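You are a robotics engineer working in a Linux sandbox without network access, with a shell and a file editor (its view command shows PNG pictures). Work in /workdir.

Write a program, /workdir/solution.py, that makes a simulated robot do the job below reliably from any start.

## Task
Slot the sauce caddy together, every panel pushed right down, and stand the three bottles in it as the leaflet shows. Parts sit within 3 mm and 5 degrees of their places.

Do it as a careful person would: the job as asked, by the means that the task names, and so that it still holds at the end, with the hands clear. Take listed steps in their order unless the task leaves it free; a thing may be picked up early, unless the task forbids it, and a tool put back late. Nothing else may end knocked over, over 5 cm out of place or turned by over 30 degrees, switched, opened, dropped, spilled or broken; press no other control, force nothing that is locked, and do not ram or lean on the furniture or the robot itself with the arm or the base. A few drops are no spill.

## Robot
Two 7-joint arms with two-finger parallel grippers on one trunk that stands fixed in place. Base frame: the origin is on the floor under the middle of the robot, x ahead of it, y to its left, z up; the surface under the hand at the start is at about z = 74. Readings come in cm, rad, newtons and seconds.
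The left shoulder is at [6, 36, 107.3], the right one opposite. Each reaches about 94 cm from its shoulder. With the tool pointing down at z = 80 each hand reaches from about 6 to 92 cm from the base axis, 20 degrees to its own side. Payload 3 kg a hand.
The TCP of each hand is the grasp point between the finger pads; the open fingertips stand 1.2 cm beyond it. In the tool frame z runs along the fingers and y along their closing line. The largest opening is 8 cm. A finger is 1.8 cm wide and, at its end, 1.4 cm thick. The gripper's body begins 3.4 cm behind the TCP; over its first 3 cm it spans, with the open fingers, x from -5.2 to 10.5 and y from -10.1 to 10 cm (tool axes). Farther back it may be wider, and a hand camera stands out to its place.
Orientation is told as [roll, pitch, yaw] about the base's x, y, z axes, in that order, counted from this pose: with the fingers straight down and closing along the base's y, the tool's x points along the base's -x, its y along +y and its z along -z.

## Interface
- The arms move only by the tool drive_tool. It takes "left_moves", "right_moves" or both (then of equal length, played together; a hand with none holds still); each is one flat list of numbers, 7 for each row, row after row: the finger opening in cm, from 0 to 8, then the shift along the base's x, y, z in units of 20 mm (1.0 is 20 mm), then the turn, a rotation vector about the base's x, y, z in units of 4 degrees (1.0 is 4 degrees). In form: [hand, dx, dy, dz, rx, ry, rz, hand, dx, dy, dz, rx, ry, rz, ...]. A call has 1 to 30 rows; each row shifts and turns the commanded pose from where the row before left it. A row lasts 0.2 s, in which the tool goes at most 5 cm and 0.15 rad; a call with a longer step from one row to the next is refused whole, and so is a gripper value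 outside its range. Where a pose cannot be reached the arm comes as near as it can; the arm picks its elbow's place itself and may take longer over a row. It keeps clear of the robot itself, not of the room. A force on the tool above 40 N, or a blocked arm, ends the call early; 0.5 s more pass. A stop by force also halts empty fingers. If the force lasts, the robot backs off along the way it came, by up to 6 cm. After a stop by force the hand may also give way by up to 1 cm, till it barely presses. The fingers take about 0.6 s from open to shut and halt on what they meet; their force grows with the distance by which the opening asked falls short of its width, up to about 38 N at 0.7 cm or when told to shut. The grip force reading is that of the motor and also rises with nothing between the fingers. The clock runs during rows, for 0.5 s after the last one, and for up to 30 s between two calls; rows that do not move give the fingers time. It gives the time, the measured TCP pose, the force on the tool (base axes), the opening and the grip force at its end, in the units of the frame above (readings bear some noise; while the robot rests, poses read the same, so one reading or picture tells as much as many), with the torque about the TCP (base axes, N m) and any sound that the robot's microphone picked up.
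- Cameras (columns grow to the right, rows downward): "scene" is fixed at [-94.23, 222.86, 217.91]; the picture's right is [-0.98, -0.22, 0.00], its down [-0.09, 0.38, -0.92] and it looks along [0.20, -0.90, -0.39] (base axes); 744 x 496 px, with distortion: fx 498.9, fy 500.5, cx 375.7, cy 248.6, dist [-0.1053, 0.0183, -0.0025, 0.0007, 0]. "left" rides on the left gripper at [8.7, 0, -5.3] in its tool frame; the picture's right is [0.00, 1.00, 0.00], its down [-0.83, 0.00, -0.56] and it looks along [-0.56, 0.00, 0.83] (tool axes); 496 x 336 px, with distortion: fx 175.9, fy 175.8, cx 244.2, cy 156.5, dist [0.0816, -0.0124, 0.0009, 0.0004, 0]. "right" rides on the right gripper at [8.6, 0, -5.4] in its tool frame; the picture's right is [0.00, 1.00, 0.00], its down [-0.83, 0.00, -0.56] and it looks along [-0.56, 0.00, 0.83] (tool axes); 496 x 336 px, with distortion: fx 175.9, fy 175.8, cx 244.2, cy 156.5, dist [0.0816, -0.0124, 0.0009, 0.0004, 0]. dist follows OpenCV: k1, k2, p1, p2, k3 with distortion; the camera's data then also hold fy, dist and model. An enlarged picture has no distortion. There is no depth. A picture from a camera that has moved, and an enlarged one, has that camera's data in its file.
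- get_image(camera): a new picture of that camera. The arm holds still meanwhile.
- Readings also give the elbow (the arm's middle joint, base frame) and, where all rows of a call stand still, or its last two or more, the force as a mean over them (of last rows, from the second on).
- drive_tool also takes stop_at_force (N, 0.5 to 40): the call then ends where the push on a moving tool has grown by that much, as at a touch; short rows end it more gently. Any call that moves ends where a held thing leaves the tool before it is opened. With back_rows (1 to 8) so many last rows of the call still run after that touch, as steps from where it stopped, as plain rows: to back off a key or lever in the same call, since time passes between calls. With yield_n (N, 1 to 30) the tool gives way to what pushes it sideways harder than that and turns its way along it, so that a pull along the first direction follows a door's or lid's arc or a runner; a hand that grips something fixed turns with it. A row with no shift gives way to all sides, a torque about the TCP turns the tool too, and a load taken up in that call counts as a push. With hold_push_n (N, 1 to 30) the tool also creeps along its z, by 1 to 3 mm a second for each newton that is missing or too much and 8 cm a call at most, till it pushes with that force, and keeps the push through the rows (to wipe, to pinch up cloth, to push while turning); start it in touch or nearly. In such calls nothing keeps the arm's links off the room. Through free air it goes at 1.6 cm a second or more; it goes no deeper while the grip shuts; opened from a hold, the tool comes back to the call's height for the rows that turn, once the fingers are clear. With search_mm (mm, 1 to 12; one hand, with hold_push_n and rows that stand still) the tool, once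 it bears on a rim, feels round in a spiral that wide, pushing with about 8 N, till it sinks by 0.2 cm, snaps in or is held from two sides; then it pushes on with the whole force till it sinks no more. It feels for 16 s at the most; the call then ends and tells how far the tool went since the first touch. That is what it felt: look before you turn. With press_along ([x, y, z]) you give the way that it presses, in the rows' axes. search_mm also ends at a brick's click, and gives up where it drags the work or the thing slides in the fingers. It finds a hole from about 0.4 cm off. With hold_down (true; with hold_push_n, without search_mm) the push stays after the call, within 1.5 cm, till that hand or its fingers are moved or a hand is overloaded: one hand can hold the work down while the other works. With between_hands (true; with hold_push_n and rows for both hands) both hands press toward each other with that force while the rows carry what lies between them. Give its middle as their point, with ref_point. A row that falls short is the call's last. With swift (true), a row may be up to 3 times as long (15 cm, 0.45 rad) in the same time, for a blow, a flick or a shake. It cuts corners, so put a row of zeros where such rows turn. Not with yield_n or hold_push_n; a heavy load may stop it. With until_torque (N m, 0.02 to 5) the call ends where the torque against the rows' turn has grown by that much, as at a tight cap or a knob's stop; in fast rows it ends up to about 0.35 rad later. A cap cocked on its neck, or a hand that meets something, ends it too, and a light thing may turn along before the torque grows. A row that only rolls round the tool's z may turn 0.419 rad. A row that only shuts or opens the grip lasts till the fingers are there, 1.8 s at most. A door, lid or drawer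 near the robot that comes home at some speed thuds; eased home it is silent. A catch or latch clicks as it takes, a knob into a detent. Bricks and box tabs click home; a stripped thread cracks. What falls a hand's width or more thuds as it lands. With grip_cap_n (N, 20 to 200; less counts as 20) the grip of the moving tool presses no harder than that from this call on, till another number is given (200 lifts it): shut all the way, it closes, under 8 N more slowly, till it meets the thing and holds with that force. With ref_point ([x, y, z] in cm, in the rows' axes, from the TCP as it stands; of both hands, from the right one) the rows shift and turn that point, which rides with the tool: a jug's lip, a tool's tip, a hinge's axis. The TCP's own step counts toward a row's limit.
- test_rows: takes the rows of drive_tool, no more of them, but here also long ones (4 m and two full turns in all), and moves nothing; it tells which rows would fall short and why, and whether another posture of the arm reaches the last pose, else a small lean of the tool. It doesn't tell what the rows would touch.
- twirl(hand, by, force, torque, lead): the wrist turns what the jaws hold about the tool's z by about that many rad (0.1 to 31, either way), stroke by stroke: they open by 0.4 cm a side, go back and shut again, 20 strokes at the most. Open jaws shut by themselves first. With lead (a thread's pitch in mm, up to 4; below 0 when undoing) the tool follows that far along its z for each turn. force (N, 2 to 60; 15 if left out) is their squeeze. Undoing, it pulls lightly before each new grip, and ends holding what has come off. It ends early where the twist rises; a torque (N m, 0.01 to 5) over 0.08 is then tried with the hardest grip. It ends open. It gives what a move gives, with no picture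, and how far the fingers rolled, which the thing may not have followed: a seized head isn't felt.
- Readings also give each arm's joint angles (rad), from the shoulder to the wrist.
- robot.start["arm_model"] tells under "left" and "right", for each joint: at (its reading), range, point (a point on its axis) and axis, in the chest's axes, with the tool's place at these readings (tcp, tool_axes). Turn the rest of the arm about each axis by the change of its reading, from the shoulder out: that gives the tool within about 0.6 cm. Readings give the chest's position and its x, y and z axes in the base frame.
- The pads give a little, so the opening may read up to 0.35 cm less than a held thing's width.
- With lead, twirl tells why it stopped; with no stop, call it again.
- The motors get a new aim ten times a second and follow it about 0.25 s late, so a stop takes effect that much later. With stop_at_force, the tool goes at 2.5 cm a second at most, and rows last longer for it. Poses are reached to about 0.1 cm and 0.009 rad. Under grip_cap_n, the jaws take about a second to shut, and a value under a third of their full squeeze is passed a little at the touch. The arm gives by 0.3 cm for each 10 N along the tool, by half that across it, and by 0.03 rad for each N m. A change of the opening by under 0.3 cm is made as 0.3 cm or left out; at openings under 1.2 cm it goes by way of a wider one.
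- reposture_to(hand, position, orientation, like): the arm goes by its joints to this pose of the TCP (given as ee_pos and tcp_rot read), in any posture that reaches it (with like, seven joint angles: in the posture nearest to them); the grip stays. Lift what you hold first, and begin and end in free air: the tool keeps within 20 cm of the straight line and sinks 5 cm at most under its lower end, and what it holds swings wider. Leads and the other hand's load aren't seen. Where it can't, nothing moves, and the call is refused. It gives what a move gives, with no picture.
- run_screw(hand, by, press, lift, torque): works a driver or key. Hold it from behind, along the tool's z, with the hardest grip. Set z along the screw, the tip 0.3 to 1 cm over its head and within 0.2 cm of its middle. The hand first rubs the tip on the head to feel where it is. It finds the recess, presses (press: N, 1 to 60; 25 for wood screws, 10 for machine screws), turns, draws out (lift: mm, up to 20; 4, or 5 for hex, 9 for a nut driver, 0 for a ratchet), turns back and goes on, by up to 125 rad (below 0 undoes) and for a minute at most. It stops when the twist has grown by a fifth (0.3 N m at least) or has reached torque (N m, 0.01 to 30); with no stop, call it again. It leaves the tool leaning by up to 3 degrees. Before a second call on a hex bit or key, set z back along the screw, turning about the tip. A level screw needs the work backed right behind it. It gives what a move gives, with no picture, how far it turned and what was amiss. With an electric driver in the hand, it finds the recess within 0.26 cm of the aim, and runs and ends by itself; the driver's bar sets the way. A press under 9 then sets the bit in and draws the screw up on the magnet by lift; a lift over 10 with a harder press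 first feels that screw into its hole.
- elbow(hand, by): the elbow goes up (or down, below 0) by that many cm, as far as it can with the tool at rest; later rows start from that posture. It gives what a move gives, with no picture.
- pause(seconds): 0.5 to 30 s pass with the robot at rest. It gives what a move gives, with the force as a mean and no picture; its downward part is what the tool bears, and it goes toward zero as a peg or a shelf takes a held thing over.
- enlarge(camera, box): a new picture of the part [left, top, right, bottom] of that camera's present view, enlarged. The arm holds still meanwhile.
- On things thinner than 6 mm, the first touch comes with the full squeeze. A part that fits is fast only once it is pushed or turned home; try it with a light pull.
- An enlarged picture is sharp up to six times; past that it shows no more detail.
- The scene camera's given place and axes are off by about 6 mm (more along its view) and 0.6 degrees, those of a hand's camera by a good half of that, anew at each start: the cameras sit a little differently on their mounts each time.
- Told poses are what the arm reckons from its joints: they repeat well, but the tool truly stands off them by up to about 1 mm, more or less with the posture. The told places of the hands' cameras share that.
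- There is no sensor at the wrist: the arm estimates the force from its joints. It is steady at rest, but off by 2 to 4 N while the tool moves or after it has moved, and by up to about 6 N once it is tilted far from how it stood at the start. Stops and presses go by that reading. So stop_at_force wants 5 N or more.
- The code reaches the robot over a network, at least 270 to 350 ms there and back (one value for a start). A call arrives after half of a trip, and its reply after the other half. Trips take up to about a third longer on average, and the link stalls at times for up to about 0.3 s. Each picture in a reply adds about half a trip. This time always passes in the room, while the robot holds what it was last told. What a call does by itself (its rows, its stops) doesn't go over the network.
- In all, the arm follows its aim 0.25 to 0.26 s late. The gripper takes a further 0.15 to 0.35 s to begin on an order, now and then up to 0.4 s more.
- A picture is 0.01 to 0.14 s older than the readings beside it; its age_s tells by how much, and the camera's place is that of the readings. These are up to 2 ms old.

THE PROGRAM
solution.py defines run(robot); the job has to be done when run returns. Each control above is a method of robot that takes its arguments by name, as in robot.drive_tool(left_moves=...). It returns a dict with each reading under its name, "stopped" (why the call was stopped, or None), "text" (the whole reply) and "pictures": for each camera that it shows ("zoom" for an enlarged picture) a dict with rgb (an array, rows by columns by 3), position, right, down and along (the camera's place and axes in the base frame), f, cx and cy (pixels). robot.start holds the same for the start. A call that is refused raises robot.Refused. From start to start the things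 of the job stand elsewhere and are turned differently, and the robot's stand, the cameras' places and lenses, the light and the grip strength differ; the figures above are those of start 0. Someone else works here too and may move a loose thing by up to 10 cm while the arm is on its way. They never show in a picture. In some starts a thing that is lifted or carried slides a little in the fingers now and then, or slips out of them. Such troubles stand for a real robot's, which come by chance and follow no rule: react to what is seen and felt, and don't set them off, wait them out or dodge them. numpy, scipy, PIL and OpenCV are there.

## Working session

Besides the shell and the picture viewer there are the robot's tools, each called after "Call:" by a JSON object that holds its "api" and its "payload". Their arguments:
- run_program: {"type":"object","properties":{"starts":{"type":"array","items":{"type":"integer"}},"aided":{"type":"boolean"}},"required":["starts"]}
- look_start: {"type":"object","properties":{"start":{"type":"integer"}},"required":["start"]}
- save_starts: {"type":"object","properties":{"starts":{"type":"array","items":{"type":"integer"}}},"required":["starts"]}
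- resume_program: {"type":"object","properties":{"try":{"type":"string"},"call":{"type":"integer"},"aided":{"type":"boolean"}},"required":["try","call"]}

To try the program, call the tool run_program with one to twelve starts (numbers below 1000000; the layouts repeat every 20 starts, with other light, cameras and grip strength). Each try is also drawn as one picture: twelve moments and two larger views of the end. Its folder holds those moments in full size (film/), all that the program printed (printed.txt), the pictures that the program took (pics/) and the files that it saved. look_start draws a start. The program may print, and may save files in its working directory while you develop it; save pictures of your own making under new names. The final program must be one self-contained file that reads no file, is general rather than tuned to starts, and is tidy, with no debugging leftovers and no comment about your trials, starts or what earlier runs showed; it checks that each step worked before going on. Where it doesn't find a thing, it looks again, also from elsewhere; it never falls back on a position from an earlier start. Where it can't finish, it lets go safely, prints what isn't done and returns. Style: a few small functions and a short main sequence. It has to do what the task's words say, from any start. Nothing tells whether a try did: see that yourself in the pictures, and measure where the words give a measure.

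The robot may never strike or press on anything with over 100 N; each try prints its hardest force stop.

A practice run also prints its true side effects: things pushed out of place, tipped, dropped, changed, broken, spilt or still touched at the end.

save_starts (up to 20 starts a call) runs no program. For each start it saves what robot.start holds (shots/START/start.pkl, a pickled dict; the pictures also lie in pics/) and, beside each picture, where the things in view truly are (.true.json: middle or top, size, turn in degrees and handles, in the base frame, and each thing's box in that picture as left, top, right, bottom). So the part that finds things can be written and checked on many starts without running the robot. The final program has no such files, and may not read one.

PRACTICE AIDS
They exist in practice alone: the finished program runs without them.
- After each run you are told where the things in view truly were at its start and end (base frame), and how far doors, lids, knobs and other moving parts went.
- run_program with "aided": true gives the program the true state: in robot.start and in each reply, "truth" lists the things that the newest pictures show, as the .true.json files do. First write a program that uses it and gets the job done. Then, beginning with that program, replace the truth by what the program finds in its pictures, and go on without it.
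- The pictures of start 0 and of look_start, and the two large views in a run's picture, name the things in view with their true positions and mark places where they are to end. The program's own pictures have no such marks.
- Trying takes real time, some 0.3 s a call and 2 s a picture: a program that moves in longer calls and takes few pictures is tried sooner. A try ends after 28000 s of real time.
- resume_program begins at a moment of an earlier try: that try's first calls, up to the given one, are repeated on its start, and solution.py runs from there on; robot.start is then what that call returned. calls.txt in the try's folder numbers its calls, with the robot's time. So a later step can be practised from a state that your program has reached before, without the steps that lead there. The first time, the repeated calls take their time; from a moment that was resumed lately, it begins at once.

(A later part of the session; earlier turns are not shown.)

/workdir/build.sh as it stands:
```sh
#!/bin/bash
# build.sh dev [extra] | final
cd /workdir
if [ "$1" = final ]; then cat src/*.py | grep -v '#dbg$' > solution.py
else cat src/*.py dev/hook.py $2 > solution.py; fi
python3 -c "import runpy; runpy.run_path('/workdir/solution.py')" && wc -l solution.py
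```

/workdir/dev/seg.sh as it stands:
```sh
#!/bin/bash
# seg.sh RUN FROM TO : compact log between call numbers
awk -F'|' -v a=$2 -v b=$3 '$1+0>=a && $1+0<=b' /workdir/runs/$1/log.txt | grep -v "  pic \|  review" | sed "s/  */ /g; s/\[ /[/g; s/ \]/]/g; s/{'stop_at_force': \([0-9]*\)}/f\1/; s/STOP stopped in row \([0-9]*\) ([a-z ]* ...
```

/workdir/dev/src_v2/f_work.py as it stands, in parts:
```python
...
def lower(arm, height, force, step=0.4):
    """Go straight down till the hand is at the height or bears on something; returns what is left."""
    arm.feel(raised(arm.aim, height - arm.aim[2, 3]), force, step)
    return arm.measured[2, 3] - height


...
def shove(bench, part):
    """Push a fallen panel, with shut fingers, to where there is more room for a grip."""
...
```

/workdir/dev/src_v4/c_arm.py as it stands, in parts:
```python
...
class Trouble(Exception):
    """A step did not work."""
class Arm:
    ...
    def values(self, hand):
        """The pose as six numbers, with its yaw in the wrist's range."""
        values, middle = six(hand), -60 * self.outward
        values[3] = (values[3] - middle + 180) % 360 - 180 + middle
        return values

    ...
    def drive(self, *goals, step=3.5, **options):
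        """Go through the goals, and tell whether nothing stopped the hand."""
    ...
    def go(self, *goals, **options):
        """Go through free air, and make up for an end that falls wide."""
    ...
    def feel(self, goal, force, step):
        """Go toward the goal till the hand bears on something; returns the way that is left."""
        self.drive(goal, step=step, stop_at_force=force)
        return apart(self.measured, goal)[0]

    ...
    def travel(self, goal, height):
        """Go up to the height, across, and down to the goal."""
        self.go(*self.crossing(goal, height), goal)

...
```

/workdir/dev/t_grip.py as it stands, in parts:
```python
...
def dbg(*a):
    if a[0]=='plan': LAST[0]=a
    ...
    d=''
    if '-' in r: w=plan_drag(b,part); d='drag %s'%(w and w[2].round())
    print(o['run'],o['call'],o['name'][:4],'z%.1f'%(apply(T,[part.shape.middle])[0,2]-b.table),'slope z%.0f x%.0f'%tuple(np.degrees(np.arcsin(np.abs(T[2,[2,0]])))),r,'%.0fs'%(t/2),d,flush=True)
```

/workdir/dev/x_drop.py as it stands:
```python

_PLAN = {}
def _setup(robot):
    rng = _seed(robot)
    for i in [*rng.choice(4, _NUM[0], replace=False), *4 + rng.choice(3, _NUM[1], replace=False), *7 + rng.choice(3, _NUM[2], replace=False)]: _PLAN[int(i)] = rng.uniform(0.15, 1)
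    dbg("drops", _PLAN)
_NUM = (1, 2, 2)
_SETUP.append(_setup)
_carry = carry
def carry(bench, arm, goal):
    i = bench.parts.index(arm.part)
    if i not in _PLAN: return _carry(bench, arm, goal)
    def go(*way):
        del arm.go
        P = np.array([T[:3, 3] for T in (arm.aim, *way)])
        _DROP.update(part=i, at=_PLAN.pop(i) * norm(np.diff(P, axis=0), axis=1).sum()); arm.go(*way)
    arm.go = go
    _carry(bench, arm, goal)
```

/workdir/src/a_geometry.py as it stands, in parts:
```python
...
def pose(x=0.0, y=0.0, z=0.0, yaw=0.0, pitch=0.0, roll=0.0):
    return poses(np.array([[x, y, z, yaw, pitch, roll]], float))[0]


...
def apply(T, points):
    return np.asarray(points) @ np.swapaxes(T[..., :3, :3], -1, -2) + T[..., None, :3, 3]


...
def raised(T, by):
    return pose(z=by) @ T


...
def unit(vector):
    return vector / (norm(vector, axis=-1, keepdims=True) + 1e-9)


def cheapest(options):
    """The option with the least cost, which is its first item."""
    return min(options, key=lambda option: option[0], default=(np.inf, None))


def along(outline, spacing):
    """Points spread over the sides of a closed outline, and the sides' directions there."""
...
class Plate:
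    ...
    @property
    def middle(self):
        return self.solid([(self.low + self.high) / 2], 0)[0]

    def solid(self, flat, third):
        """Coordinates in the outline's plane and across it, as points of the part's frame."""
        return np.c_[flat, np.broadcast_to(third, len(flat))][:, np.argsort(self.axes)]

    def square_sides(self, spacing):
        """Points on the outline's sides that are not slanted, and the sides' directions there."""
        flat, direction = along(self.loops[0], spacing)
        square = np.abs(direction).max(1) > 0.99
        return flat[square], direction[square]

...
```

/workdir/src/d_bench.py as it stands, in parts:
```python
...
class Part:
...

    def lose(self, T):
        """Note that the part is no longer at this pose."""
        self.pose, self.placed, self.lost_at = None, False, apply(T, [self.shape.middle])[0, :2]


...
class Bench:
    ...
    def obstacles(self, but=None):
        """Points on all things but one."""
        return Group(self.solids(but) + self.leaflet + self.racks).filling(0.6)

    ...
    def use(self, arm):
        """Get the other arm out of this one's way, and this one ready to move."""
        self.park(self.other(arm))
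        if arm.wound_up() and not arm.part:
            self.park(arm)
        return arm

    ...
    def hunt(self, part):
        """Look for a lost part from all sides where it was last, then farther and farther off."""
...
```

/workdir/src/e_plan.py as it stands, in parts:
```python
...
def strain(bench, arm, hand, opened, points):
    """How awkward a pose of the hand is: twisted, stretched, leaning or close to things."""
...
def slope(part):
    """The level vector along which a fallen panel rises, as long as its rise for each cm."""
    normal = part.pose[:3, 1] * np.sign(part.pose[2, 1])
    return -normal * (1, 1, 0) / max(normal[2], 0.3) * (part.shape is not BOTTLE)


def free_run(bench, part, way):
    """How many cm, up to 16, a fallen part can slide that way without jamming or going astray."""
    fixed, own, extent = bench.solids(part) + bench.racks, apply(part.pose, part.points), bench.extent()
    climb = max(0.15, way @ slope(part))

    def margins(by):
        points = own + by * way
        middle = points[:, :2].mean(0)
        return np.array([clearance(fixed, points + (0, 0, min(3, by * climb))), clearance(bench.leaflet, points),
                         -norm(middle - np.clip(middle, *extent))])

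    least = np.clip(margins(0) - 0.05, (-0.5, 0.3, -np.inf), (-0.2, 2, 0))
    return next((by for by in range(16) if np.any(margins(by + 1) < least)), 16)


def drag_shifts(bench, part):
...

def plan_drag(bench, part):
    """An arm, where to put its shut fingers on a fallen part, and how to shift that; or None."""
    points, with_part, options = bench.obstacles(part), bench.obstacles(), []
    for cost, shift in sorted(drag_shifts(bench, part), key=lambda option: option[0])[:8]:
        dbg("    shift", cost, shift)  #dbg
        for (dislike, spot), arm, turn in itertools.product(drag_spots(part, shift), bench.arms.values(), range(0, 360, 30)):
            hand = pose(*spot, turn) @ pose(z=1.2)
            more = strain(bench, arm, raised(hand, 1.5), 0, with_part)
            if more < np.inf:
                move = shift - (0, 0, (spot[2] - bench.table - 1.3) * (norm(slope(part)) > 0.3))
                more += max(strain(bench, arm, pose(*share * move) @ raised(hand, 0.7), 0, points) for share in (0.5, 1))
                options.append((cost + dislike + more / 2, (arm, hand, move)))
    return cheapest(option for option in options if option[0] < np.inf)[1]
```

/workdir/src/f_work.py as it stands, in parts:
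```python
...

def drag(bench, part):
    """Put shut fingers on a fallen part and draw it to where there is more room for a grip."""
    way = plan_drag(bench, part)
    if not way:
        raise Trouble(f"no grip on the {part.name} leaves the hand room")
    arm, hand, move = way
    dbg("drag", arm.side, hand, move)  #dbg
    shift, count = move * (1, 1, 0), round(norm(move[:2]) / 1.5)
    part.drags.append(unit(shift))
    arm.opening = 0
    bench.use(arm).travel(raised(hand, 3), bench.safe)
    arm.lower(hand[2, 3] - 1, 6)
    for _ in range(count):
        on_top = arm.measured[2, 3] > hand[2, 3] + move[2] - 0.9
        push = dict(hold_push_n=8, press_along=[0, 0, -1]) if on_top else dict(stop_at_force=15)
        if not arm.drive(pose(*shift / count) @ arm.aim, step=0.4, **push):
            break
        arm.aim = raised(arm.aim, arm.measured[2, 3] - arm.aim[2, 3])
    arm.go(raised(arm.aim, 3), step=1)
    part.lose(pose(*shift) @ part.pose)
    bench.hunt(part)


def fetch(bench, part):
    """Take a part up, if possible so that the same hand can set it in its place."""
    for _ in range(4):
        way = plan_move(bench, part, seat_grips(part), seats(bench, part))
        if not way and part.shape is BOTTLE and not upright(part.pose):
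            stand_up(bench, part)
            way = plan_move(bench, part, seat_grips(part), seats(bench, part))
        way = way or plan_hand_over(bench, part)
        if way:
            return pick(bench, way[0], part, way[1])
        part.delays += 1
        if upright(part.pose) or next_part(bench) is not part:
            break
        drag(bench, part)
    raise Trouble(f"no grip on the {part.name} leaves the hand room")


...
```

```bash
cd /workdir; python3 - <<'E'
p='src/e_plan.py'; s=open(p).read()
s=s.replace('''    least = np.clip(margins(0) - 0.05, (-0.5, 0.3, -np.inf), (-0.2, 2, 0))
    return next((by for by in range(16) if np.any(margins(by + 1) < least)), 16)
''','''    least = np.clip(margins(0) - 0.05, (-0.5, 0.3, -np.inf), (-0.2, 2, 0))
    most = 16 if own[:, 2].min() < bench.table + 0.45 else 3  # a board under the part may come along
    return next((by for by in range(most) if np.any(margins(by + 1) < least)), most)
''').replace('"""How many cm, up to 16, a fallen part can slide that way without jamming or going astray."""','"""How many cm a fallen part can slide that way without jamming or going astray."""')
s+='''
def plan_shove(bench, part):
    """An arm, where to put its shut fingers behind the foot of a leaning panel, and how to push that; or None."""
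    rise, points, options = slope(part), bench.obstacles(), []
    if 0.25 < norm(rise) < 1.5 and len(part.drags) < 2:
        rim, middle = apply(part.pose, part.shape.solid(part.shape.square_sides(1.0)[0], 0)), part.middle()
        uphill, ground = unit(rise), rim[:, 2].min() - 0.25
        for foot, arm, turn in itertools.product(rim[rim[:, 2] < ground + 1], bench.arms.values(), (0, 180)):
            hand = pose(*(foot - 1.6 * uphill)[:2], ground + 1.2, np.degrees(np.arctan2(*uphill[1::-1])) + turn)
            cost = abs(np.cross(foot - middle, uphill)[2]) + strain(bench, arm, raised(hand, 0.2), 0, points)
            options.append((cost, (arm, hand, uphill * np.clip(1.8 / norm(rise) - 1, 1.3, 4))))
    return cheapest(option for option in options if option[0] < np.inf)[1]


'''
s=s.replace("option[0] < np.inf)[1]\n\n\n\ndef plan_shove","option[0] < np.inf)[1]\n\n\ndef plan_shove")
open(p,'w').write(s)
p='src/d_bench.py'; s=open(p).read()
s=s.replace('''    def lose(self, T):''','''    def middle(self):
        return apply(self.pose, [self.shape.middle])[0]

    def lose(self, T):''')
open(p,'w').write(s)
p='src/f_work.py'; s=open(p).read()
old=s[s.index("def drag(bench, part):"):s.index("def fetch(")]
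new='''def shove(bench, arm, hand, move):
    """Push the foot of a leaning panel toward what it leans on, for it to tip flat onto that."""
    arm.lower(hand[2, 3] - 0.3, 6)
    arm.go(raised(arm.aim, 0.1))
    arm.feel(pose(*move) @ arm.aim, 8, 0.3)
    arm.go(pose(*-0.6 * unit(move)) @ arm.aim)


def drag(bench, arm, hand, move):
    """Put shut fingers on a fallen part and draw it along."""
    arm.lower(hand[2, 3] - 1, 6)
    shift, count = move * (1, 1, 0), round(norm(move[:2]) / 1.5)
    for _ in range(count):
        on_top = arm.measured[2, 3] > hand[2, 3] + move[2] - 0.9
        push = dict(hold_push_n=8, press_along=[0, 0, -1]) if on_top else dict(stop_at_force=15)
        if not arm.drive(pose(*shift / count) @ arm.aim, step=0.4, **push):
            break
        arm.aim = raised(arm.aim, arm.measured[2, 3] - arm.aim[2, 3])


def loosen(bench, part):
    """Shift a fallen part so that there is more room for a grip, and see how it lies then."""
    for planner, action in ((plan_shove, shove), (plan_drag, drag)):
        if way := planner(bench, part):
            arm, hand, move = way
            dbg(action.__name__, arm.side, hand, move)  #dbg
            part.drags.append(unit(move * (1, 1, 0)))
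            arm.opening = 0
            bench.use(arm).travel(raised(hand, 3), bench.safe)
            action(bench, arm, hand, move)
            arm.go(raised(arm.aim, 3), step=1)
            part.lose(pose(*move) @ part.pose)
            return bench.hunt(part)
    raise Trouble(f"no grip on the {part.name} leaves the hand room")


'''
s=s.replace(old,new).replace("        drag(bench, part)\n","        loosen(bench, part)\n")
open(p,'w').write(s)
E
tail -c 1500 src/e_plan.py | head -12; sed -i "s/if '-' in r: w=plan_drag(b,part); d='drag %s'%(w and w\[2\].round())/if '-' in r or len(sys.argv)>1: w=plan_drag(b,part); d='drag %s'%(w and w[2].round()); w=plan_shove(b,part); d+=' shove %s'%(w and (w[0].side,six(w[1]),w[2]),)/" dev/t_grip.py; python3 dev/t_grip.py 023_start42 028_start56 030_start42 023_start49:154 024_start42:111 023_start43:433
```

```text
.arms.values(), range(0, 360, 30)):
            hand = pose(*spot, turn) @ pose(z=1.2)
            more = strain(bench, arm, raised(hand, 1.5), 0, with_part)
            if more < np.inf:
                move = shift - (0, 0, (spot[2] - bench.table - 1.3) * (norm(slope(part)) > 0.3))
                more += max(strain(bench, arm, pose(*share * move) @ raised(hand, 0.7), 0, points) for share in (0.5, 1))
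                options.append((cost + dislike + more / 2, (arm, hand, move)))
    return cheapest(option for option in options if option[0] < np.inf)[1]


def plan_shove(bench, part):
    """An arm, where to put its shut fingers behind the foot of a leaning panel, and how to push that; or None."""
023_start42 183 end  z2.9 slope z32 x1 ['-', '-'] 1s drag [ 1. -3. -3.] shove ('left', array([46.75, 33.46, 75.91, 91.13, -0.  ,  0.  ]), array([ 0.04, -1.88, -0.  ]))
023_start42 207 end  z2.8 slope z33 x0 ['over 26', '-'] 2s drag [ 2. -2. -3.] shove ('left', array([46.59, 31.93, 75.88, 91.71, -0.  ,  0.  ]), array([ 0.05, -1.81, -0.  ]))
023_start42 231 end  z2.8 slope z32 x0 ['-', '-'] 2s drag [ 2. -2. -3.] shove ('right', array([40.44, 31.37, 75.9 , 91.53, -0.  ,  0.  ]), array([ 0.05, -1.85, -0.  ]))
023_start42 279 end  z2.9 slope z32 x0 ['-', '-'] 2s drag [-3. -0. -3.] shove ('right', array([40.06, 31.12, 75.92, 91.15, -0.  ,  0.  ]), array([ 0.04, -1.86, -0.  ]))
023_start43 433 side z2.8 slope z14 x4 ['over 14', 'over 14'] 2s drag [-2.  2.  0.] shove ('right', array([ 57.87, -20.83,  76.24,  18.06,  -0.  ,   0.  ]), array([-3.8 , -1.24, -0.  ]))
023_start49 154 end  z4.1 slope z35 x0 ['over 37', 'over 44'] 3s drag [-1. -3. -3.] shove ('left', array([49.25, 28.15, 77.09, 88.98, -0.  ,  0.  ]), array([ 0.03,  1.58, -0.  ]))
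024_start42 111 end  z2.6 slope z23 x7 ['over 12', 'over 12'] 14s drag [-6. -1. -3.] shove None
028_start56 342 side z2.0 slope z20 x0 ['over 22', '-'] 1s drag [ 2. -2. -2.] shove ('right', array([ 42.47, -40.16,  75.94,   3.25,  -0.  ,   0.  ]), array([ 3.99,  0.23, -0.  ]))
030_start42 18 end  z2.9 slope z32 x1 ['-', '-'] 1s drag [ 1. -3. -3.] shove ('left', array([46.75, 33.44, 75.94, 91.33, -0.  ,  0.  ]), array([ 0.04, -1.87, -0.  ]))
030_start42 148 end  z2.9 slope z33 x0 ['-', '-'] 2s drag [-2.  2. -3.] shove ('left', array([ 47.23,  25.97,  75.86, -89.12,  -0.  ,   0.  ]), array([-0.03,  1.77, -0.  ]))
```

```bash
cd /workdir; python3 - <<'E'
p='src/e_plan.py'; s=open(p).read()
s=s.rstrip('\n')+'\n\n\n'; open(p,'w').write(s)
E
echo 'BITES = BITES[:2]' > /tmp/x1.py; cat dev/x_resume.py /tmp/x1.py > /tmp/x2.py; ./build.sh dev /tmp/x2.py
```

```text
1759 solution.py
```

Call:
{"api": "resume_program", "payload": {"try": "028_start56", "call": 342, "aided": true}}

```text
start 56: the program ran to its end; ended at 878 s after 92 calls; force stops 0; side effects: none; picture: runs/033_start56/film.png
truly, at the start (base frame, cm): caddy floor middle [49.9, -14.1, 74.7], turned -99.0 degrees; end panel middle [36.9, 20.4, 78.2], turned -88.0 degrees; divider panel middle [37.1, 11.2, 78.2], turned -88.0 degrees; divider panel middle [37.2, 6.6, 78.2], turned -88.0 degrees; end panel middle [37.0, 15.8, 78.2], turned -88.0 degrees; side rail middle [36.4, -41.6, 77.7], turned -90.0 degrees; side rail middle [42.4, -41.6, 77.7], turned -90.0 degrees; handle panel middle [50.4, -41.6, 81.5], turned -90.0 degrees; ketchup bottle middle [58.4, 4.3, 82.1], turned 178.0 degrees; mustard bottle middle [69.3, 25.9, 76.4], turned 92.0 degrees; mayonnaise bottle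 middle [54.5, 13.9, 82.1], turned -88.0 degrees; sauce caddy leaflet middle [75.2, -13.5, 87.3], turned -91.0 degrees; caddy divider board middle [43.5, 13.6, 75.4], turned -88.0 degrees; caddy rail board middle [46.4, -41.6, 75.2], turned -90.0 degrees
truly, at the end (base frame, cm): caddy floor middle [43.8, -13.2, 74.7], turned -98.0 degrees; end panel middle [42.4, -23.3, 77.6], turned -98.0 degrees; divider panel middle [44.3, -9.9, 77.6], turned -98.0 degrees; divider panel middle [43.3, -16.6, 77.6], turned -98.0 degrees; end panel middle [45.3, -3.1, 77.6], turned -98.0 degrees; side rail middle [50.0, -14.1, 78.2], turned -98.0 degrees; side rail middle [37.7, -12.4, 78.2], turned -98.0 degrees; handle panel middle [43.8, -13.2, 82.0], turned -98.0 degrees; ketchup bottle middle [58.5, 4.3, 82.1], turned 178.0 degrees; mustard bottle middle [69.3, 25.9, 76.4], turned 92.0 degrees; mayonnaise bottle middle [54.5, 13.8, 82.1], turned -88.0 degrees; caddy divider board middle [43.5, 13.4, 75.4], turned -88.0 degrees; caddy rail board middle [49.9, -41.4, 75.2], turned -90.0 degrees; sauce caddy leaflet middle [75.2, -13.5, 87.3], turned -91.0 degrees
```

Call:
{"api": "resume_program", "payload": {"try": "023_start42", "call": 184, "aided": true}}

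```text
start 42: the program ran to its end; ended at 576 s after 89 calls; force stops 0; side effects: none; picture: runs/034_start42/film.png
truly, at the start (base frame, cm): caddy floor middle [59.9, 9.0, 74.7], turned -2.0 degrees; end panel middle [46.6, 41.0, 78.2], turned -89.0 degrees; divider panel middle [46.8, 31.8, 78.2], turned -89.0 degrees; divider panel middle [47.0, 27.2, 78.2], turned -89.0 degrees; end panel middle [46.7, 36.4, 78.2], turned -89.0 degrees; side rail middle [47.5, -26.3, 77.7], turned -94.0 degrees; side rail middle [53.4, -26.7, 77.7], turned -94.0 degrees; handle panel middle [61.4, -27.3, 81.5], turned -94.0 degrees; ketchup bottle middle [63.9, 24.1, 82.1], turned -99.0 degrees; mustard bottle middle [52.5, 56.3, 76.4], turned -176.0 degrees; mayonnaise bottle middle [64.3, 34.6, 82.1], turned -89.0 degrees; caddy divider board middle [53.3, 34.3, 75.4], turned -89.0 degrees; caddy rail board middle [57.4, -27.0, 75.2], turned -94.0 degrees; sauce caddy leaflet middle [84.0, 8.5, 87.3], turned -88.0 degrees
truly, at the end (base frame, cm): caddy floor middle [56.4, 8.9, 74.7], turned -2.0 degrees; end panel middle [46.7, 41.3, 78.2], turned -89.0 degrees; divider panel middle [59.8, 8.8, 77.6], turned 178.0 degrees; divider panel middle [53.0, 9.0, 77.6], turned 178.0 degrees; end panel middle [66.6, 8.6, 77.6], turned 178.0 degrees; side rail middle [47.5, -26.3, 77.7], turned -94.0 degrees; side rail middle [53.4, -26.7, 77.7], turned -94.0 degrees; handle panel middle [61.4, -27.3, 81.5], turned -94.0 degrees; ketchup bottle middle [63.9, 24.2, 82.1], turned -100.0 degrees; mayonnaise bottle middle [64.3, 34.7, 82.1], turned -89.0 degrees; sauce caddy leaflet middle [84.0, 8.5, 87.3], turned -88.0 degrees; caddy divider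 board middle [53.3, 34.5, 75.4], turned -89.0 degrees; caddy rail board middle [57.4, -27.0, 75.2], turned -94.0 degrees
truly, parts that move: dehumidifier fan turns from 0 (shut) to 360 (open) degrees: -0 at the start, -0 to -0 on the way, -0 at the end
```

```bash
cd /workdir; for r in 033_start56 034_start42; do dev/seg.sh $r 18 24 150;  dev/seg.sh $r 25 300 150 | grep "search\|shove\|drag\|f8 .*w 0.0\|plan\|TROUB"; echo; done
```

```text
18|684 floor [43.62 -13.08 74.62 -98.75 -0. 0.] 0.77
18|684 search side rail [44.07 -40.08 75.01 93.03 0.2 70.12] 0.79 False [0.79 0.72 0.62 0.52 0.43] [0. 0.04 0.04] t72
18|684 shove right [42.47 -40.15 75.92 2.47 -0. 0.] [3.98 0.17 -0.]
19|718 r 11 [42.44 -40.23 79.04] [2.58 0. 0.17] F [2.8, -1.7, -0.2] w 0.0 32.6 
20|721 r 13 f6 [42.42 -40.24 76.11] [2.52 0. 0.11] F [0.6, 2.1, 1.7] w 0.0 32.7 TOUCH13
21|722 r 1 [42.41 -40.21 76.22] [2.52 0. 0.11] F [1.7, 1.3, 0.3] w 0.0 32.3 
22|726 r 14 f8 [46.34 -40.05 76.2] [2.52 0. 0.11] F [1.4, 1.4, 0.1] w 0.0 32.4 
23|727 r 1 [45.75 -40.14 76.2] [2.52 0. 0.11] F [3.3, -0.8, 0.5] w 0.0 32.3 
24|728 r 3 [45.67 -40.06 79.15] [2.58 0. 0.11] F [0.4, -1.2, -1.4] w 0.0 32.6 
42|747 search side rail [47.32 -39.89 75.19 90.32 -0.05 90.97] 0.8 False [0.8 0.67 0.54 0.48 0.46] [-0.02 0.07 0.06] t90
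43|747 plan side rail right 18.37 grip [5.5 -0.65 2.8 0. -0. 90.] pick [50.16 -45.37 75.79 -89.68 0.05 -0.97] place [54.42 -2.14 99.75 -10.73 10.55 44

18|378 floor [56.21 8.96 74.59 -1.97 -0. 0.] 0.68
18|378 search end panel [49.91 31.06 75.6 2.14 0.6 58.06] 0.71 False [0.77 0.77 0.71 0.59 0.51] [0.21 -0.05 0.11] t58
18|378 shove left [46.74 33.48 75.94 91.19 -0. 0.] [0.04 -1.89 -0.]
19|413 l 15 [46.73 33.43 78.99] [90.93 0.17 -0.06] F [-0.6, 0.9, 0.0] w 0.0 22.4 
20|417 l 13 f6 [46.77 33.48 76.11] [91.44 0.11 -0.11] F [0.4, 1.3, -0.6] w 0.0 22.0 TOUCH13
21|418 l 1 [46.75 33.48 76.2] [91.44 0.23 -0.11] F [0.8, 0.9, -0.3] w 0.0 21.9 
22|420 l 7 f8 [46.72 31.59 76.23] [91.44 0.11 -0.11] F [-0.8, 1.0, 0.0] w 0.0 22.2 
23|422 l 1 [46.76 32.15 76.25] [91.44 0.23 -0.11] F [0.5, 1.0, -0.1] w 0.0 22.4 
24|423 l 3 [46.73 32.17 79.19] [91.44 0.23 -0.11] F [-0.2, 1.4, -0.5] w 0.0 21.9 
45|454 search end panel [49.97 30.58 77.11 8.48 -0.03 89.66] 0.76 False [0.76 0.75 0.7 0.54 0.48] [0.2 -0.05 0.08] t90
46|454 plan end panel left 15.37 grip [3.1 -0.92 -1.15 90. -70. -0.] pick [46.73 31.26 78.02 -81.51 19.66 0.03] place [44.94 2.55 98.98 -105.48 -34.24
```

```bash
cd /workdir; sed -i 's|np.clip(1.8 / norm(rise) - 1, 1.3, 4)|np.clip(1.8 / norm(rise) - 1, 1.3, 2.6)|' src/e_plan.py; cp -r src dev/src_v5; ./build.sh dev dev/x_drop.py; cat dev/digest.py | cut -c1-200
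```

```text
1761 solution.py
import sys,re,glob
# one line per part: only what went beyond the plain course
for pat in sys.argv[1:]:
  for f in sorted(glob.glob('/workdir/runs/'+pat+'*/log.txt')):
    print('#####',f.split('/')[-2]); line=''; name=None
    for l in open(f):
        l=re.sub(r'\s+',' ',l.strip()).replace('[ ','[').replace(' ]',']').replace('-0. ','0 ').replace('0. ','0 ')
        tag,_,r=l.partition(' '); c=tag.split('|')[0]
        if r.startswith('====='):
            if r[6:9]!=name: line+=' | '+r[6:9]; name=r[6:9]
        elif r.startswith('drive'):
            if 'left the tool' in r: line+=' SLIP@'+c
            elif 'passed its limit' in r or 'blocked' in r: line+=' FORCE@'+c
        elif r.startswith('MOVED'): line+=' MOVED@%s%s'%(c,re.sub(r"[' ]+",' ',re.sub(r'\.\d*','',r[6:])))
        elif r.startswith('find_caddy') and name: line+=' fc'+r.split()[-1]
        elif r.startswith('INDUCED'): line+=' DROP@'+c
        elif r.startswith('search'):
            if 'NOT FOUND' in r: line+=' nf'+r.split('[')[1][:4]
            elif name or 1:
                m=re.search(r'\[([^\]]*)\] (\S+) (\S+) \[[^\]]*\] ?(?:\[([^\]]*)\] t(\d+))?',r); p=[float(x) for x in m[1].split()]
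                e=max(abs(float(x)) for x in m[4].split()) if m[4] else -1
                line+=' f:%s(%.0f,%.0f,%.0f t%s %s e%.1f%s)'%(r.split()[1][:3],p[0],p[1],p[2],m[5],m[2],e,' seated' if m[3]=='True' else '')
        elif r.startswith('plan'):
            m=re.search(r'(left|right) (\S+) grip',r)
            if float(m[2])>5: line+=' %s%.0f'%(m[1][0],float(m[2]))
        elif r.startswith('held'):
            m=re.search(r'\] (\S+) true (?:\[([^\]]*)\] t\d+|None) (\d+)',r)
            e=max(abs(float(x)) for x in m[2].split()) if m[2] else -1
            if e>.5 or int(m[3])>1: line+=' h@%s(%s e%.1f #%s)'%(c,m[1],e,m[3])
        elif r.startswith('left'):
            if float(r[5:])>.9: line+=' L'+r[5:]
        elif r.startswith('bottle'):
            o=float(re.search(r'\] \S+ (\S+)',r)[1]); line+=' %.2f'%o
        elif r.startswith('proud'):
            if max([0]+[abs(float(x)) for x in re.findall(r'-?\d+\.?\d*',r)])>.28: line+=' '+r
        elif r.startswith('repos'): line+=' UNW'
        elif r.startswith('put aside'): line+=' ASIDE@'+c
        elif r.startswith('meeting'): line+=' MEET'
        elif r.startswith('drag'): line+=' DRAG@'+c
        elif r.startswith('make room'): line+=' room'
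        elif r.startswith('TROUBLE'):
            if 'stopped on its way' not in r: line+=' !%s[%s]'%(c,re.sub(r'the |bottle |panel |side ','',r[8:])[:34])
        elif r.startswith('real'): line+=' '+r
        elif 'Error' in l or l.startswith('File'): line+=' '+l[:120]
    print(line)
```

Call:
{"api": "run_program", "payload": {"starts": [62,63,64,65,66,67], "aided": true}}

```text
start 62: the program ran to its end; ended at 1642 s after 750 calls; force stops 2, the hardest at 44 N; side effects: sc rail1 is still touched; sc end1 is still touched; picture: runs/035_start62/film.png
truly, at the start (base frame, cm): caddy floor middle [59.9, 9.0, 74.7], turned -2.0 degrees; end panel middle [46.6, 41.0, 78.2], turned -89.0 degrees; divider panel middle [46.8, 31.8, 78.2], turned -89.0 degrees; divider panel middle [47.0, 27.2, 78.2], turned -89.0 degrees; end panel middle [46.7, 36.4, 78.2], turned -89.0 degrees; side rail middle [47.5, -26.3, 77.7], turned -94.0 degrees; side rail middle [53.4, -26.7, 77.7], turned -94.0 degrees; handle panel middle [61.4, -27.3, 81.5], turned -94.0 degrees; ketchup bottle middle [64.0, 24.1, 82.1], turned -99.0 degrees; mustard bottle middle [52.6, 56.3, 76.4], turned -176.0 degrees; mayonnaise bottle middle [64.3, 34.6, 82.1], turned -89.0 degrees; caddy divider board middle [53.3, 34.3, 75.4], turned -89.0 degrees; caddy rail board middle [57.4, -27.0, 75.2], turned -94.0 degrees; sauce caddy leaflet middle [84.0, 8.4, 87.3], turned -88.0 degrees
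truly, at the end (base frame, cm): caddy floor middle [57.0, 9.0, 74.7], turned -2.0 degrees; end panel middle [67.1, 8.5, 77.6], turned -2.0 degrees; divider panel middle [60.4, 8.8, 77.6], turned 178.0 degrees; divider panel middle [53.6, 9.1, 77.6], turned 178.0 degrees; end panel middle [46.7, 9.4, 77.7], turned -2.0 degrees; side rail middle [57.2, 15.2, 78.2], turned 177.0 degrees; side rail middle [40.4, -8.7, 85.1], turned -169.0 degrees; handle panel middle [56.9, 9.0, 82.0], turned 178.0 degrees; mustard bottle middle [52.6, 56.3, 76.4], turned -176.0 degrees; caddy rail board middle [57.4, -27.0, 75.2], turned -94.0 degrees; dehumidifier fan middle [68.0, -74.0, 91.0], turned to -0.0 degrees (shut 0.0, open 360.0); sauce caddy leaflet middle [84.0, 8.4, 87.3], turned -88.0 degrees; caddy divider board middle [53.3, 34.4, 75.4], turned -89.0 degrees
truly, parts that move: dehumidifier fan turns from 0 (shut) to 360 (open) degrees: -0 at the start, -0 to -0 on the way, -0 at the end
Setback: the left hand was stopped on its way.
Setback: the left hand was stopped on its way.
Setback: the right hand was stopped on its way.
Setback: the side rail is not felt to be right down.
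Setback: the right hand was stopped on its way.
Setback: the fingers did not close on the side rail.
Setback: the side rail is no longer where it was.
Setback: the side rail is no longer where it was.
Setback: the fingers did not close on the side rail.
Setback: the fingers did not close on the side rail.
Setback: the side rail is no longer where it was.
Setback: the fingers did not close on the side rail.
Stopped: eight tries at the side rail failed. Not done: side rail, ketchup bottle, mustard bottle, mayonnaise bottle
The hands are not parked: the left hand was stopped on its way.

start 63: the program ran to its end; ended at 1470 s after 683 calls; force stops 0; side effects: none; picture: runs/035_start63/film.png
truly, at the start (base frame, cm): caddy floor middle [65.6, -1.9, 74.7], turned -90.0 degrees; end panel middle [51.3, 33.7, 78.2], turned -90.0 degrees; divider panel middle [51.3, 24.5, 78.2], turned -90.0 degrees; divider panel middle [51.2, 19.9, 78.2], turned -90.0 degrees; end panel middle [51.3, 29.1, 78.2], turned -90.0 degrees; side rail middle [51.6, -31.2, 77.7], turned -90.0 degrees; side rail middle [57.6, -31.2, 77.7], turned -90.0 degrees; handle panel middle [65.6, -31.1, 81.5], turned -90.0 degrees; ketchup bottle middle [68.7, 19.2, 82.1], turned -90.0 degrees; mustard bottle middle [65.2, 48.4, 76.4], turned 2.0 degrees; mayonnaise bottle middle [68.8, 26.7, 82.1], turned -90.0 degrees; caddy divider board middle [57.8, 26.8, 75.4], turned -90.0 degrees; caddy rail board middle [61.6, -31.2, 75.2], turned -90.0 degrees; sauce caddy leaflet middle [90.0, -7.1, 87.3], turned -87.0 degrees
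truly, at the end (base frame, cm): caddy floor middle [66.0, -1.8, 74.7], turned -89.0 degrees; end panel middle [66.2, -12.0, 77.6], turned -89.0 degrees; divider panel middle [65.9, 1.6, 77.6], turned -89.0 degrees; divider panel middle [66.1, -5.2, 77.7], turned -89.0 degrees; end panel middle [65.8, 8.4, 77.7], turned -89.0 degrees; side rail middle [72.2, -1.7, 78.2], turned -89.0 degrees; side rail middle [59.8, -1.9, 78.2], turned -89.0 degrees; handle panel middle [66.0, -1.8, 82.0], turned -89.0 degrees; ketchup bottle middle [62.8, 4.9, 82.6], turned -44.0 degrees; mustard bottle middle [63.1, -1.8, 82.6], turned 174.0 degrees; mayonnaise bottle middle [80.3, 8.9, 76.4], turned -1.0 degrees; caddy rail board middle [61.3, -31.2, 75.2], turned -90.0 degrees; caddy divider board middle [57.8, 27.0, 75.4], turned -91.0 degrees; dehumidifier fan middle [73.0, -79.0, 91.0], turned to -0.0 degrees (shut 0.0, open 360.0)
truly, parts that move: dehumidifier fan turns from 0 (shut) to 360 (open) degrees: -0 at the start, -0 to -0 on the way, -0 at the end
Setback: the left hand was stopped on its way.
Setback: the right hand was stopped on its way.
Setback: the right hand was stopped on its way.
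Setback: the left hand was stopped on its way.
Setback: the left hand was stopped on its way.
Setback: no grip on the mayonnaise bottle leaves the hand room.
Setback: no grip on the mayonnaise bottle leaves the hand room.
Setback: no grip on the mayonnaise bottle leaves the hand room.
Setback: no grip on the mayonnaise bottle leaves the hand room.
Setback: no grip on the mayonnaise bottle leaves the hand room.
Setback: no grip on the mayonnaise bottle leaves the hand room.
Setback: no grip on the mayonnaise bottle leaves the hand room.
Stopped: eight tries at the mayonnaise bottle failed. Not done: ketchup bottle, mustard bottle, mayonnaise bottle

start 64: the program ran to its end; ended at 3444 s after 1244 calls; force stops 0; side effects: none; picture: runs/035_start64/film.png
truly, at the start (base frame, cm): caddy floor middle [54.2, -6.5, 74.7], turned -91.0 degrees; end panel middle [44.9, 30.8, 78.2], turned -96.0 degrees; divider panel middle [44.0, 21.6, 78.2], turned -96.0 degrees; divider panel middle [43.5, 17.0, 78.2], turned -96.0 degrees; end panel middle [44.4, 26.2, 78.2], turned -96.0 degrees; side rail middle [42.0, -36.5, 77.7], turned -96.0 degrees; side rail middle [48.0, -37.1, 77.7], turned -96.0 degrees; handle panel middle [55.9, -37.9, 81.5], turned -96.0 degrees; ketchup bottle middle [64.2, 14.0, 82.1], turned 85.0 degrees; mustard bottle middle [65.9, 31.3, 82.1], turned 158.0 degrees; mayonnaise bottle middle [65.2, 21.7, 82.1], turned 27.0 degrees; caddy divider board middle [50.7, 23.2, 75.4], turned -96.0 degrees; caddy rail board middle [51.9, -37.5, 75.2], turned -96.0 degrees; sauce caddy leaflet middle [84.2, -12.3, 87.3], turned -93.0 degrees
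truly, at the end (base frame, cm): caddy floor middle [54.4, -6.4, 74.7], turned -91.0 degrees; end panel middle [44.9, 30.8, 78.2], turned -96.0 degrees; divider panel middle [54.4, -9.8, 77.6], turned -91.0 degrees; divider panel middle [54.5, -3.0, 77.6], turned -91.0 degrees; end panel middle [51.8, -2.2, 78.7], turned -91.0 degrees; side rail middle [42.0, -36.5, 77.7], turned -96.0 degrees; side rail middle [48.0, -37.1, 77.7], turned -96.0 degrees; handle panel middle [55.9, -37.9, 81.5], turned -96.0 degrees; ketchup bottle middle [64.2, 14.0, 82.1], turned 85.0 degrees; mustard bottle middle [65.9, 31.3, 82.1], turned 158.0 degrees; mayonnaise bottle middle [65.2, 21.7, 82.1], turned 27.0 degrees; caddy rail board middle [51.9, -37.5, 75.2], turned -96.0 degrees; caddy divider board middle [50.7, 23.2, 75.4], turned -96.0 degrees
truly, parts that move: dehumidifier fan turns from 0 (shut) to 360 (open) degrees: -0 at the start, -0 to -0 on the way, -0 at the end
Setback: the left hand was stopped on its way.
Setback: the end panel is not to be seen.
Setback: the end panel is not to be seen.
Setback: the end panel is not to be seen.
Setback: the end panel is not to be seen.
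Setback: the end panel is not to be seen.
Setback: the end panel is not to be seen.
Setback: the end panel is not to be seen.
Stopped: eight tries at the end panel failed. Not done: end panel, end panel, handle panel, side rail, side rail, ketchup bottle, mustard bottle, mayonnaise bottle

start 65: the program ran to its end; ended at 1618 s after 750 calls; force stops 1, the hardest at 40 N; side effects: none; picture: runs/035_start65/film.png
truly, at the start (base frame, cm): caddy floor middle [58.5, -1.3, 74.7], turned -177.0 degrees; end panel middle [52.2, 43.2, 78.2], turned -92.0 degrees; divider panel middle [51.9, 34.0, 78.2], turned -92.0 degrees; divider panel middle [51.8, 29.4, 78.2], turned -92.0 degrees; end panel middle [52.1, 38.6, 78.2], turned -92.0 degrees; side rail middle [56.7, -29.8, 77.7], turned -89.0 degrees; side rail middle [62.7, -29.7, 77.7], turned -89.0 degrees; handle panel middle [70.7, -29.6, 81.5], turned -89.0 degrees; ketchup bottle middle [72.6, 26.7, 82.1], turned -56.0 degrees; mustard bottle middle [64.7, 43.1, 82.1], turned -159.0 degrees; mayonnaise bottle middle [69.5, 35.8, 82.1], turned -92.0 degrees
truly, at the end (base frame, cm): caddy floor middle [58.6, -2.4, 74.7], turned -177.0 degrees; end panel middle [68.8, -1.9, 77.6], turned -177.0 degrees; divider panel middle [55.2, -2.6, 77.6], turned -177.0 degrees; divider panel middle [62.0, -2.3, 77.6], turned -177.0 degrees; end panel middle [48.4, -2.9, 77.6], turned -177.0 degrees; side rail middle [58.3, 3.8, 78.2], turned -177.0 degrees; side rail middle [58.9, -8.6, 78.2], turned 3.0 degrees; handle panel middle [58.6, -2.4, 82.0], turned 3.0 degrees; ketchup bottle middle [65.3, 1.0, 82.6], turned -146.0 degrees; mustard bottle middle [58.5, 0.7, 82.6],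 turned 99.0 degrees; mayonnaise bottle middle [51.7, 0.4, 82.6], turned -70.0 degrees; caddy divider board middle [58.5, 35.7, 75.4], turned -91.0 degrees; dehumidifier fan middle [73.0, -74.0, 91.0], turned to -0.0 degrees (shut 0.0, open 360.0)
truly, parts that move: dehumidifier fan turns from 0 (shut) to 360 (open) degrees: -0 at the start, -0 to -0 on the way, -0 at the end
Setback: the left hand was stopped on its way.
Setback: the divider panel is no longer where it was.
Setback: neither hand gets the divider panel to its place as it is held.
Setback: the divider panel is no longer where it was.
Setback: the left hand was stopped on its way.
Setback: the right hand was stopped on its way.
Setback: the right hand was stopped on its way.
Setback: the left hand was stopped on its way.
Setback: the ketchup bottle stands 3 mm off its place.
Setback: the left hand was stopped on its way.
Setback: the mustard bottle stands 4 mm off its place.

start 66: the program ran to its end; ended at 1067 s after 505 calls; force stops 0; side effects: none; picture: runs/035_start66/film.png
truly, at the start (base frame, cm): caddy floor middle [69.6, -5.3, 74.7], turned -178.0 degrees; end panel middle [57.4, 33.3, 78.2], turned -97.0 degrees; divider panel middle [56.3, 24.1, 78.2], turned -97.0 degrees; divider panel middle [55.8, 19.6, 78.2], turned -97.0 degrees; end panel middle [56.8, 28.7, 78.2], turned -97.0 degrees; side rail middle [57.1, -29.4, 77.7], turned -101.0 degrees; side rail middle [63.0, -30.6, 77.7], turned -101.0 degrees; handle panel middle [70.9, -32.1, 81.5], turned -101.0 degrees; ketchup bottle middle [70.7, 15.1, 82.1], turned 54.0 degrees; mustard bottle middle [72.9, 34.7, 82.1], turned 89.0 degrees; mayonnaise bottle middle [74.0, 24.4, 82.1],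 turned -97.0 degrees; caddy divider board middle [63.0, 25.7, 75.4], turned -97.0 degrees; caddy rail board middle [66.9, -31.3, 75.2], turned -101.0 degrees
truly, at the end (base frame, cm): caddy floor middle [68.5, -5.0, 74.7], turned -177.0 degrees; end panel middle [58.3, -5.4, 77.6], turned -177.0 degrees; divider panel middle [65.1, -5.2, 77.6], turned -177.0 degrees; divider panel middle [71.9, -4.9, 77.6], turned -177.0 degrees; end panel middle [78.7, -4.6, 77.6], turned -177.0 degrees; side rail middle [68.8, -11.2, 78.2], turned -178.0 degrees; side rail middle [68.2, 1.2, 78.2], turned -177.0 degrees; handle panel middle [68.5, -5.0, 82.0], turned 2.0 degrees; ketchup bottle middle [87.0, 13.8, 76.4], turned -19.0 degrees; mustard bottle middle [68.4, -1.8, 82.6], turned 26.0 degrees; mayonnaise bottle middle [61.6, -2.2, 82.6], turned -64.0 degrees; caddy rail board middle [67.0, -31.3, 75.2], turned -101.0 degrees
truly, parts that move: pie box front wall turns from 90 (shut) to 0 (open) degrees: 0 at the start, 0 to 0 on the way, 0 at the end
Setback: the left hand was stopped on its way.
Setback: the right hand was stopped on its way.
Setback: the right hand was stopped on its way.
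Setback: the left hand was stopped on its way.
Setback: no grip on the ketchup bottle leaves the hand room.
Setback: the left hand was stopped on its way.
Setback: no grip on the ketchup bottle leaves the hand room.
Setback: no grip on the ketchup bottle leaves the hand room.
Setback: no grip on the ketchup bottle leaves the hand room.
Setback: no grip on the ketchup bottle leaves the hand room.
Setback: no grip on the ketchup bottle leaves the hand room.
Setback: no grip on the ketchup bottle leaves the hand room.
Stopped: eight tries at the ketchup bottle failed. Not done: ketchup bottle, mustard bottle

start 67: the program ran to its end; ended at 1649 s after 752 calls; force stops 0; side effects: none; picture: runs/035_start67/film.png
truly, at the start (base frame, cm): caddy floor middle [64.4, -1.3, 74.7], turned -116.0 degrees; end panel middle [50.7, 35.3, 78.2], turned -86.0 degrees; divider panel middle [51.4, 26.1, 78.2], turned -86.0 degrees; divider panel middle [51.7, 21.5, 78.2], turned -86.0 degrees; end panel middle [51.0, 30.7, 78.2], turned -86.0 degrees; side rail middle [51.2, -31.9, 77.7], turned -85.0 degrees; side rail middle [57.2, -31.4, 77.7], turned -85.0 degrees; handle panel middle [65.1, -30.7, 81.5], turned -85.0 degrees; ketchup bottle middle [65.8, 19.1, 82.1], turned -76.0 degrees; mustard bottle middle [67.4, 41.0, 82.1], turned -22.0 degrees; mayonnaise bottle middle [68.7, 29.6, 82.1], turned -86.0 degrees; caddy divider board middle [57.7, 28.8, 75.4], turned -86.0 degrees; caddy rail board middle [61.2, -31.0, 75.2], turned -85.0 degrees; sauce caddy leaflet middle [93.0, -7.3, 87.3], turned -85.0 degrees
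truly, at the end (base frame, cm): caddy floor middle [64.7, -1.3, 74.7], turned -116.0 degrees; end panel middle [60.1, -10.4, 77.6], turned -117.0 degrees; divider panel middle [63.1, -4.3, 77.6], turned -117.0 degrees; divider panel middle [66.2, 1.8, 77.6], turned -117.0 degrees; end panel middle [69.2, 7.8, 77.6], turned -117.0 degrees; side rail middle [70.2, -4.1, 78.2], turned 63.0 degrees; side rail middle [59.2, 1.5, 78.2], turned -116.0 degrees; handle panel middle [64.6, -1.3, 82.0], turned -117.0 degrees; ketchup bottle middle [65.1, 6.1, 82.6], turned -149.0 degrees; mustard bottle middle [62.0, 0.2, 82.6], turned 32.0 degrees; mayonnaise bottle middle [59.0, -6.1, 82.6], turned -171.0 degrees; caddy divider board middle [57.7, 28.7, 75.4], turned -86.0 degrees; caddy rail board middle [61.1, -31.0, 75.2], turned -85.0 degrees; dehumidifier fan middle [73.0, -79.0, 91.0], turned to -0.0 degrees (shut 0.0, open 360.0)
truly, parts that move: dehumidifier fan turns from 0 (shut) to 360 (open) degrees: -0 at the start, -0 to -0 on the way, -0 at the end
Setback: the left hand was stopped on its way.
Setback: the left hand was stopped on its way.
Setback: the right hand was stopped on its way.
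Setback: the right hand was stopped on its way.
Setback: the left hand was stopped on its way.
Setback: the left hand was stopped on its way.
Setback: the mayonnaise bottle stands 3 mm off its place.
Setback: the ketchup bottle stands 3 mm off its place.
Setback: the ketchup bottle stands 2 mm off its place.
```

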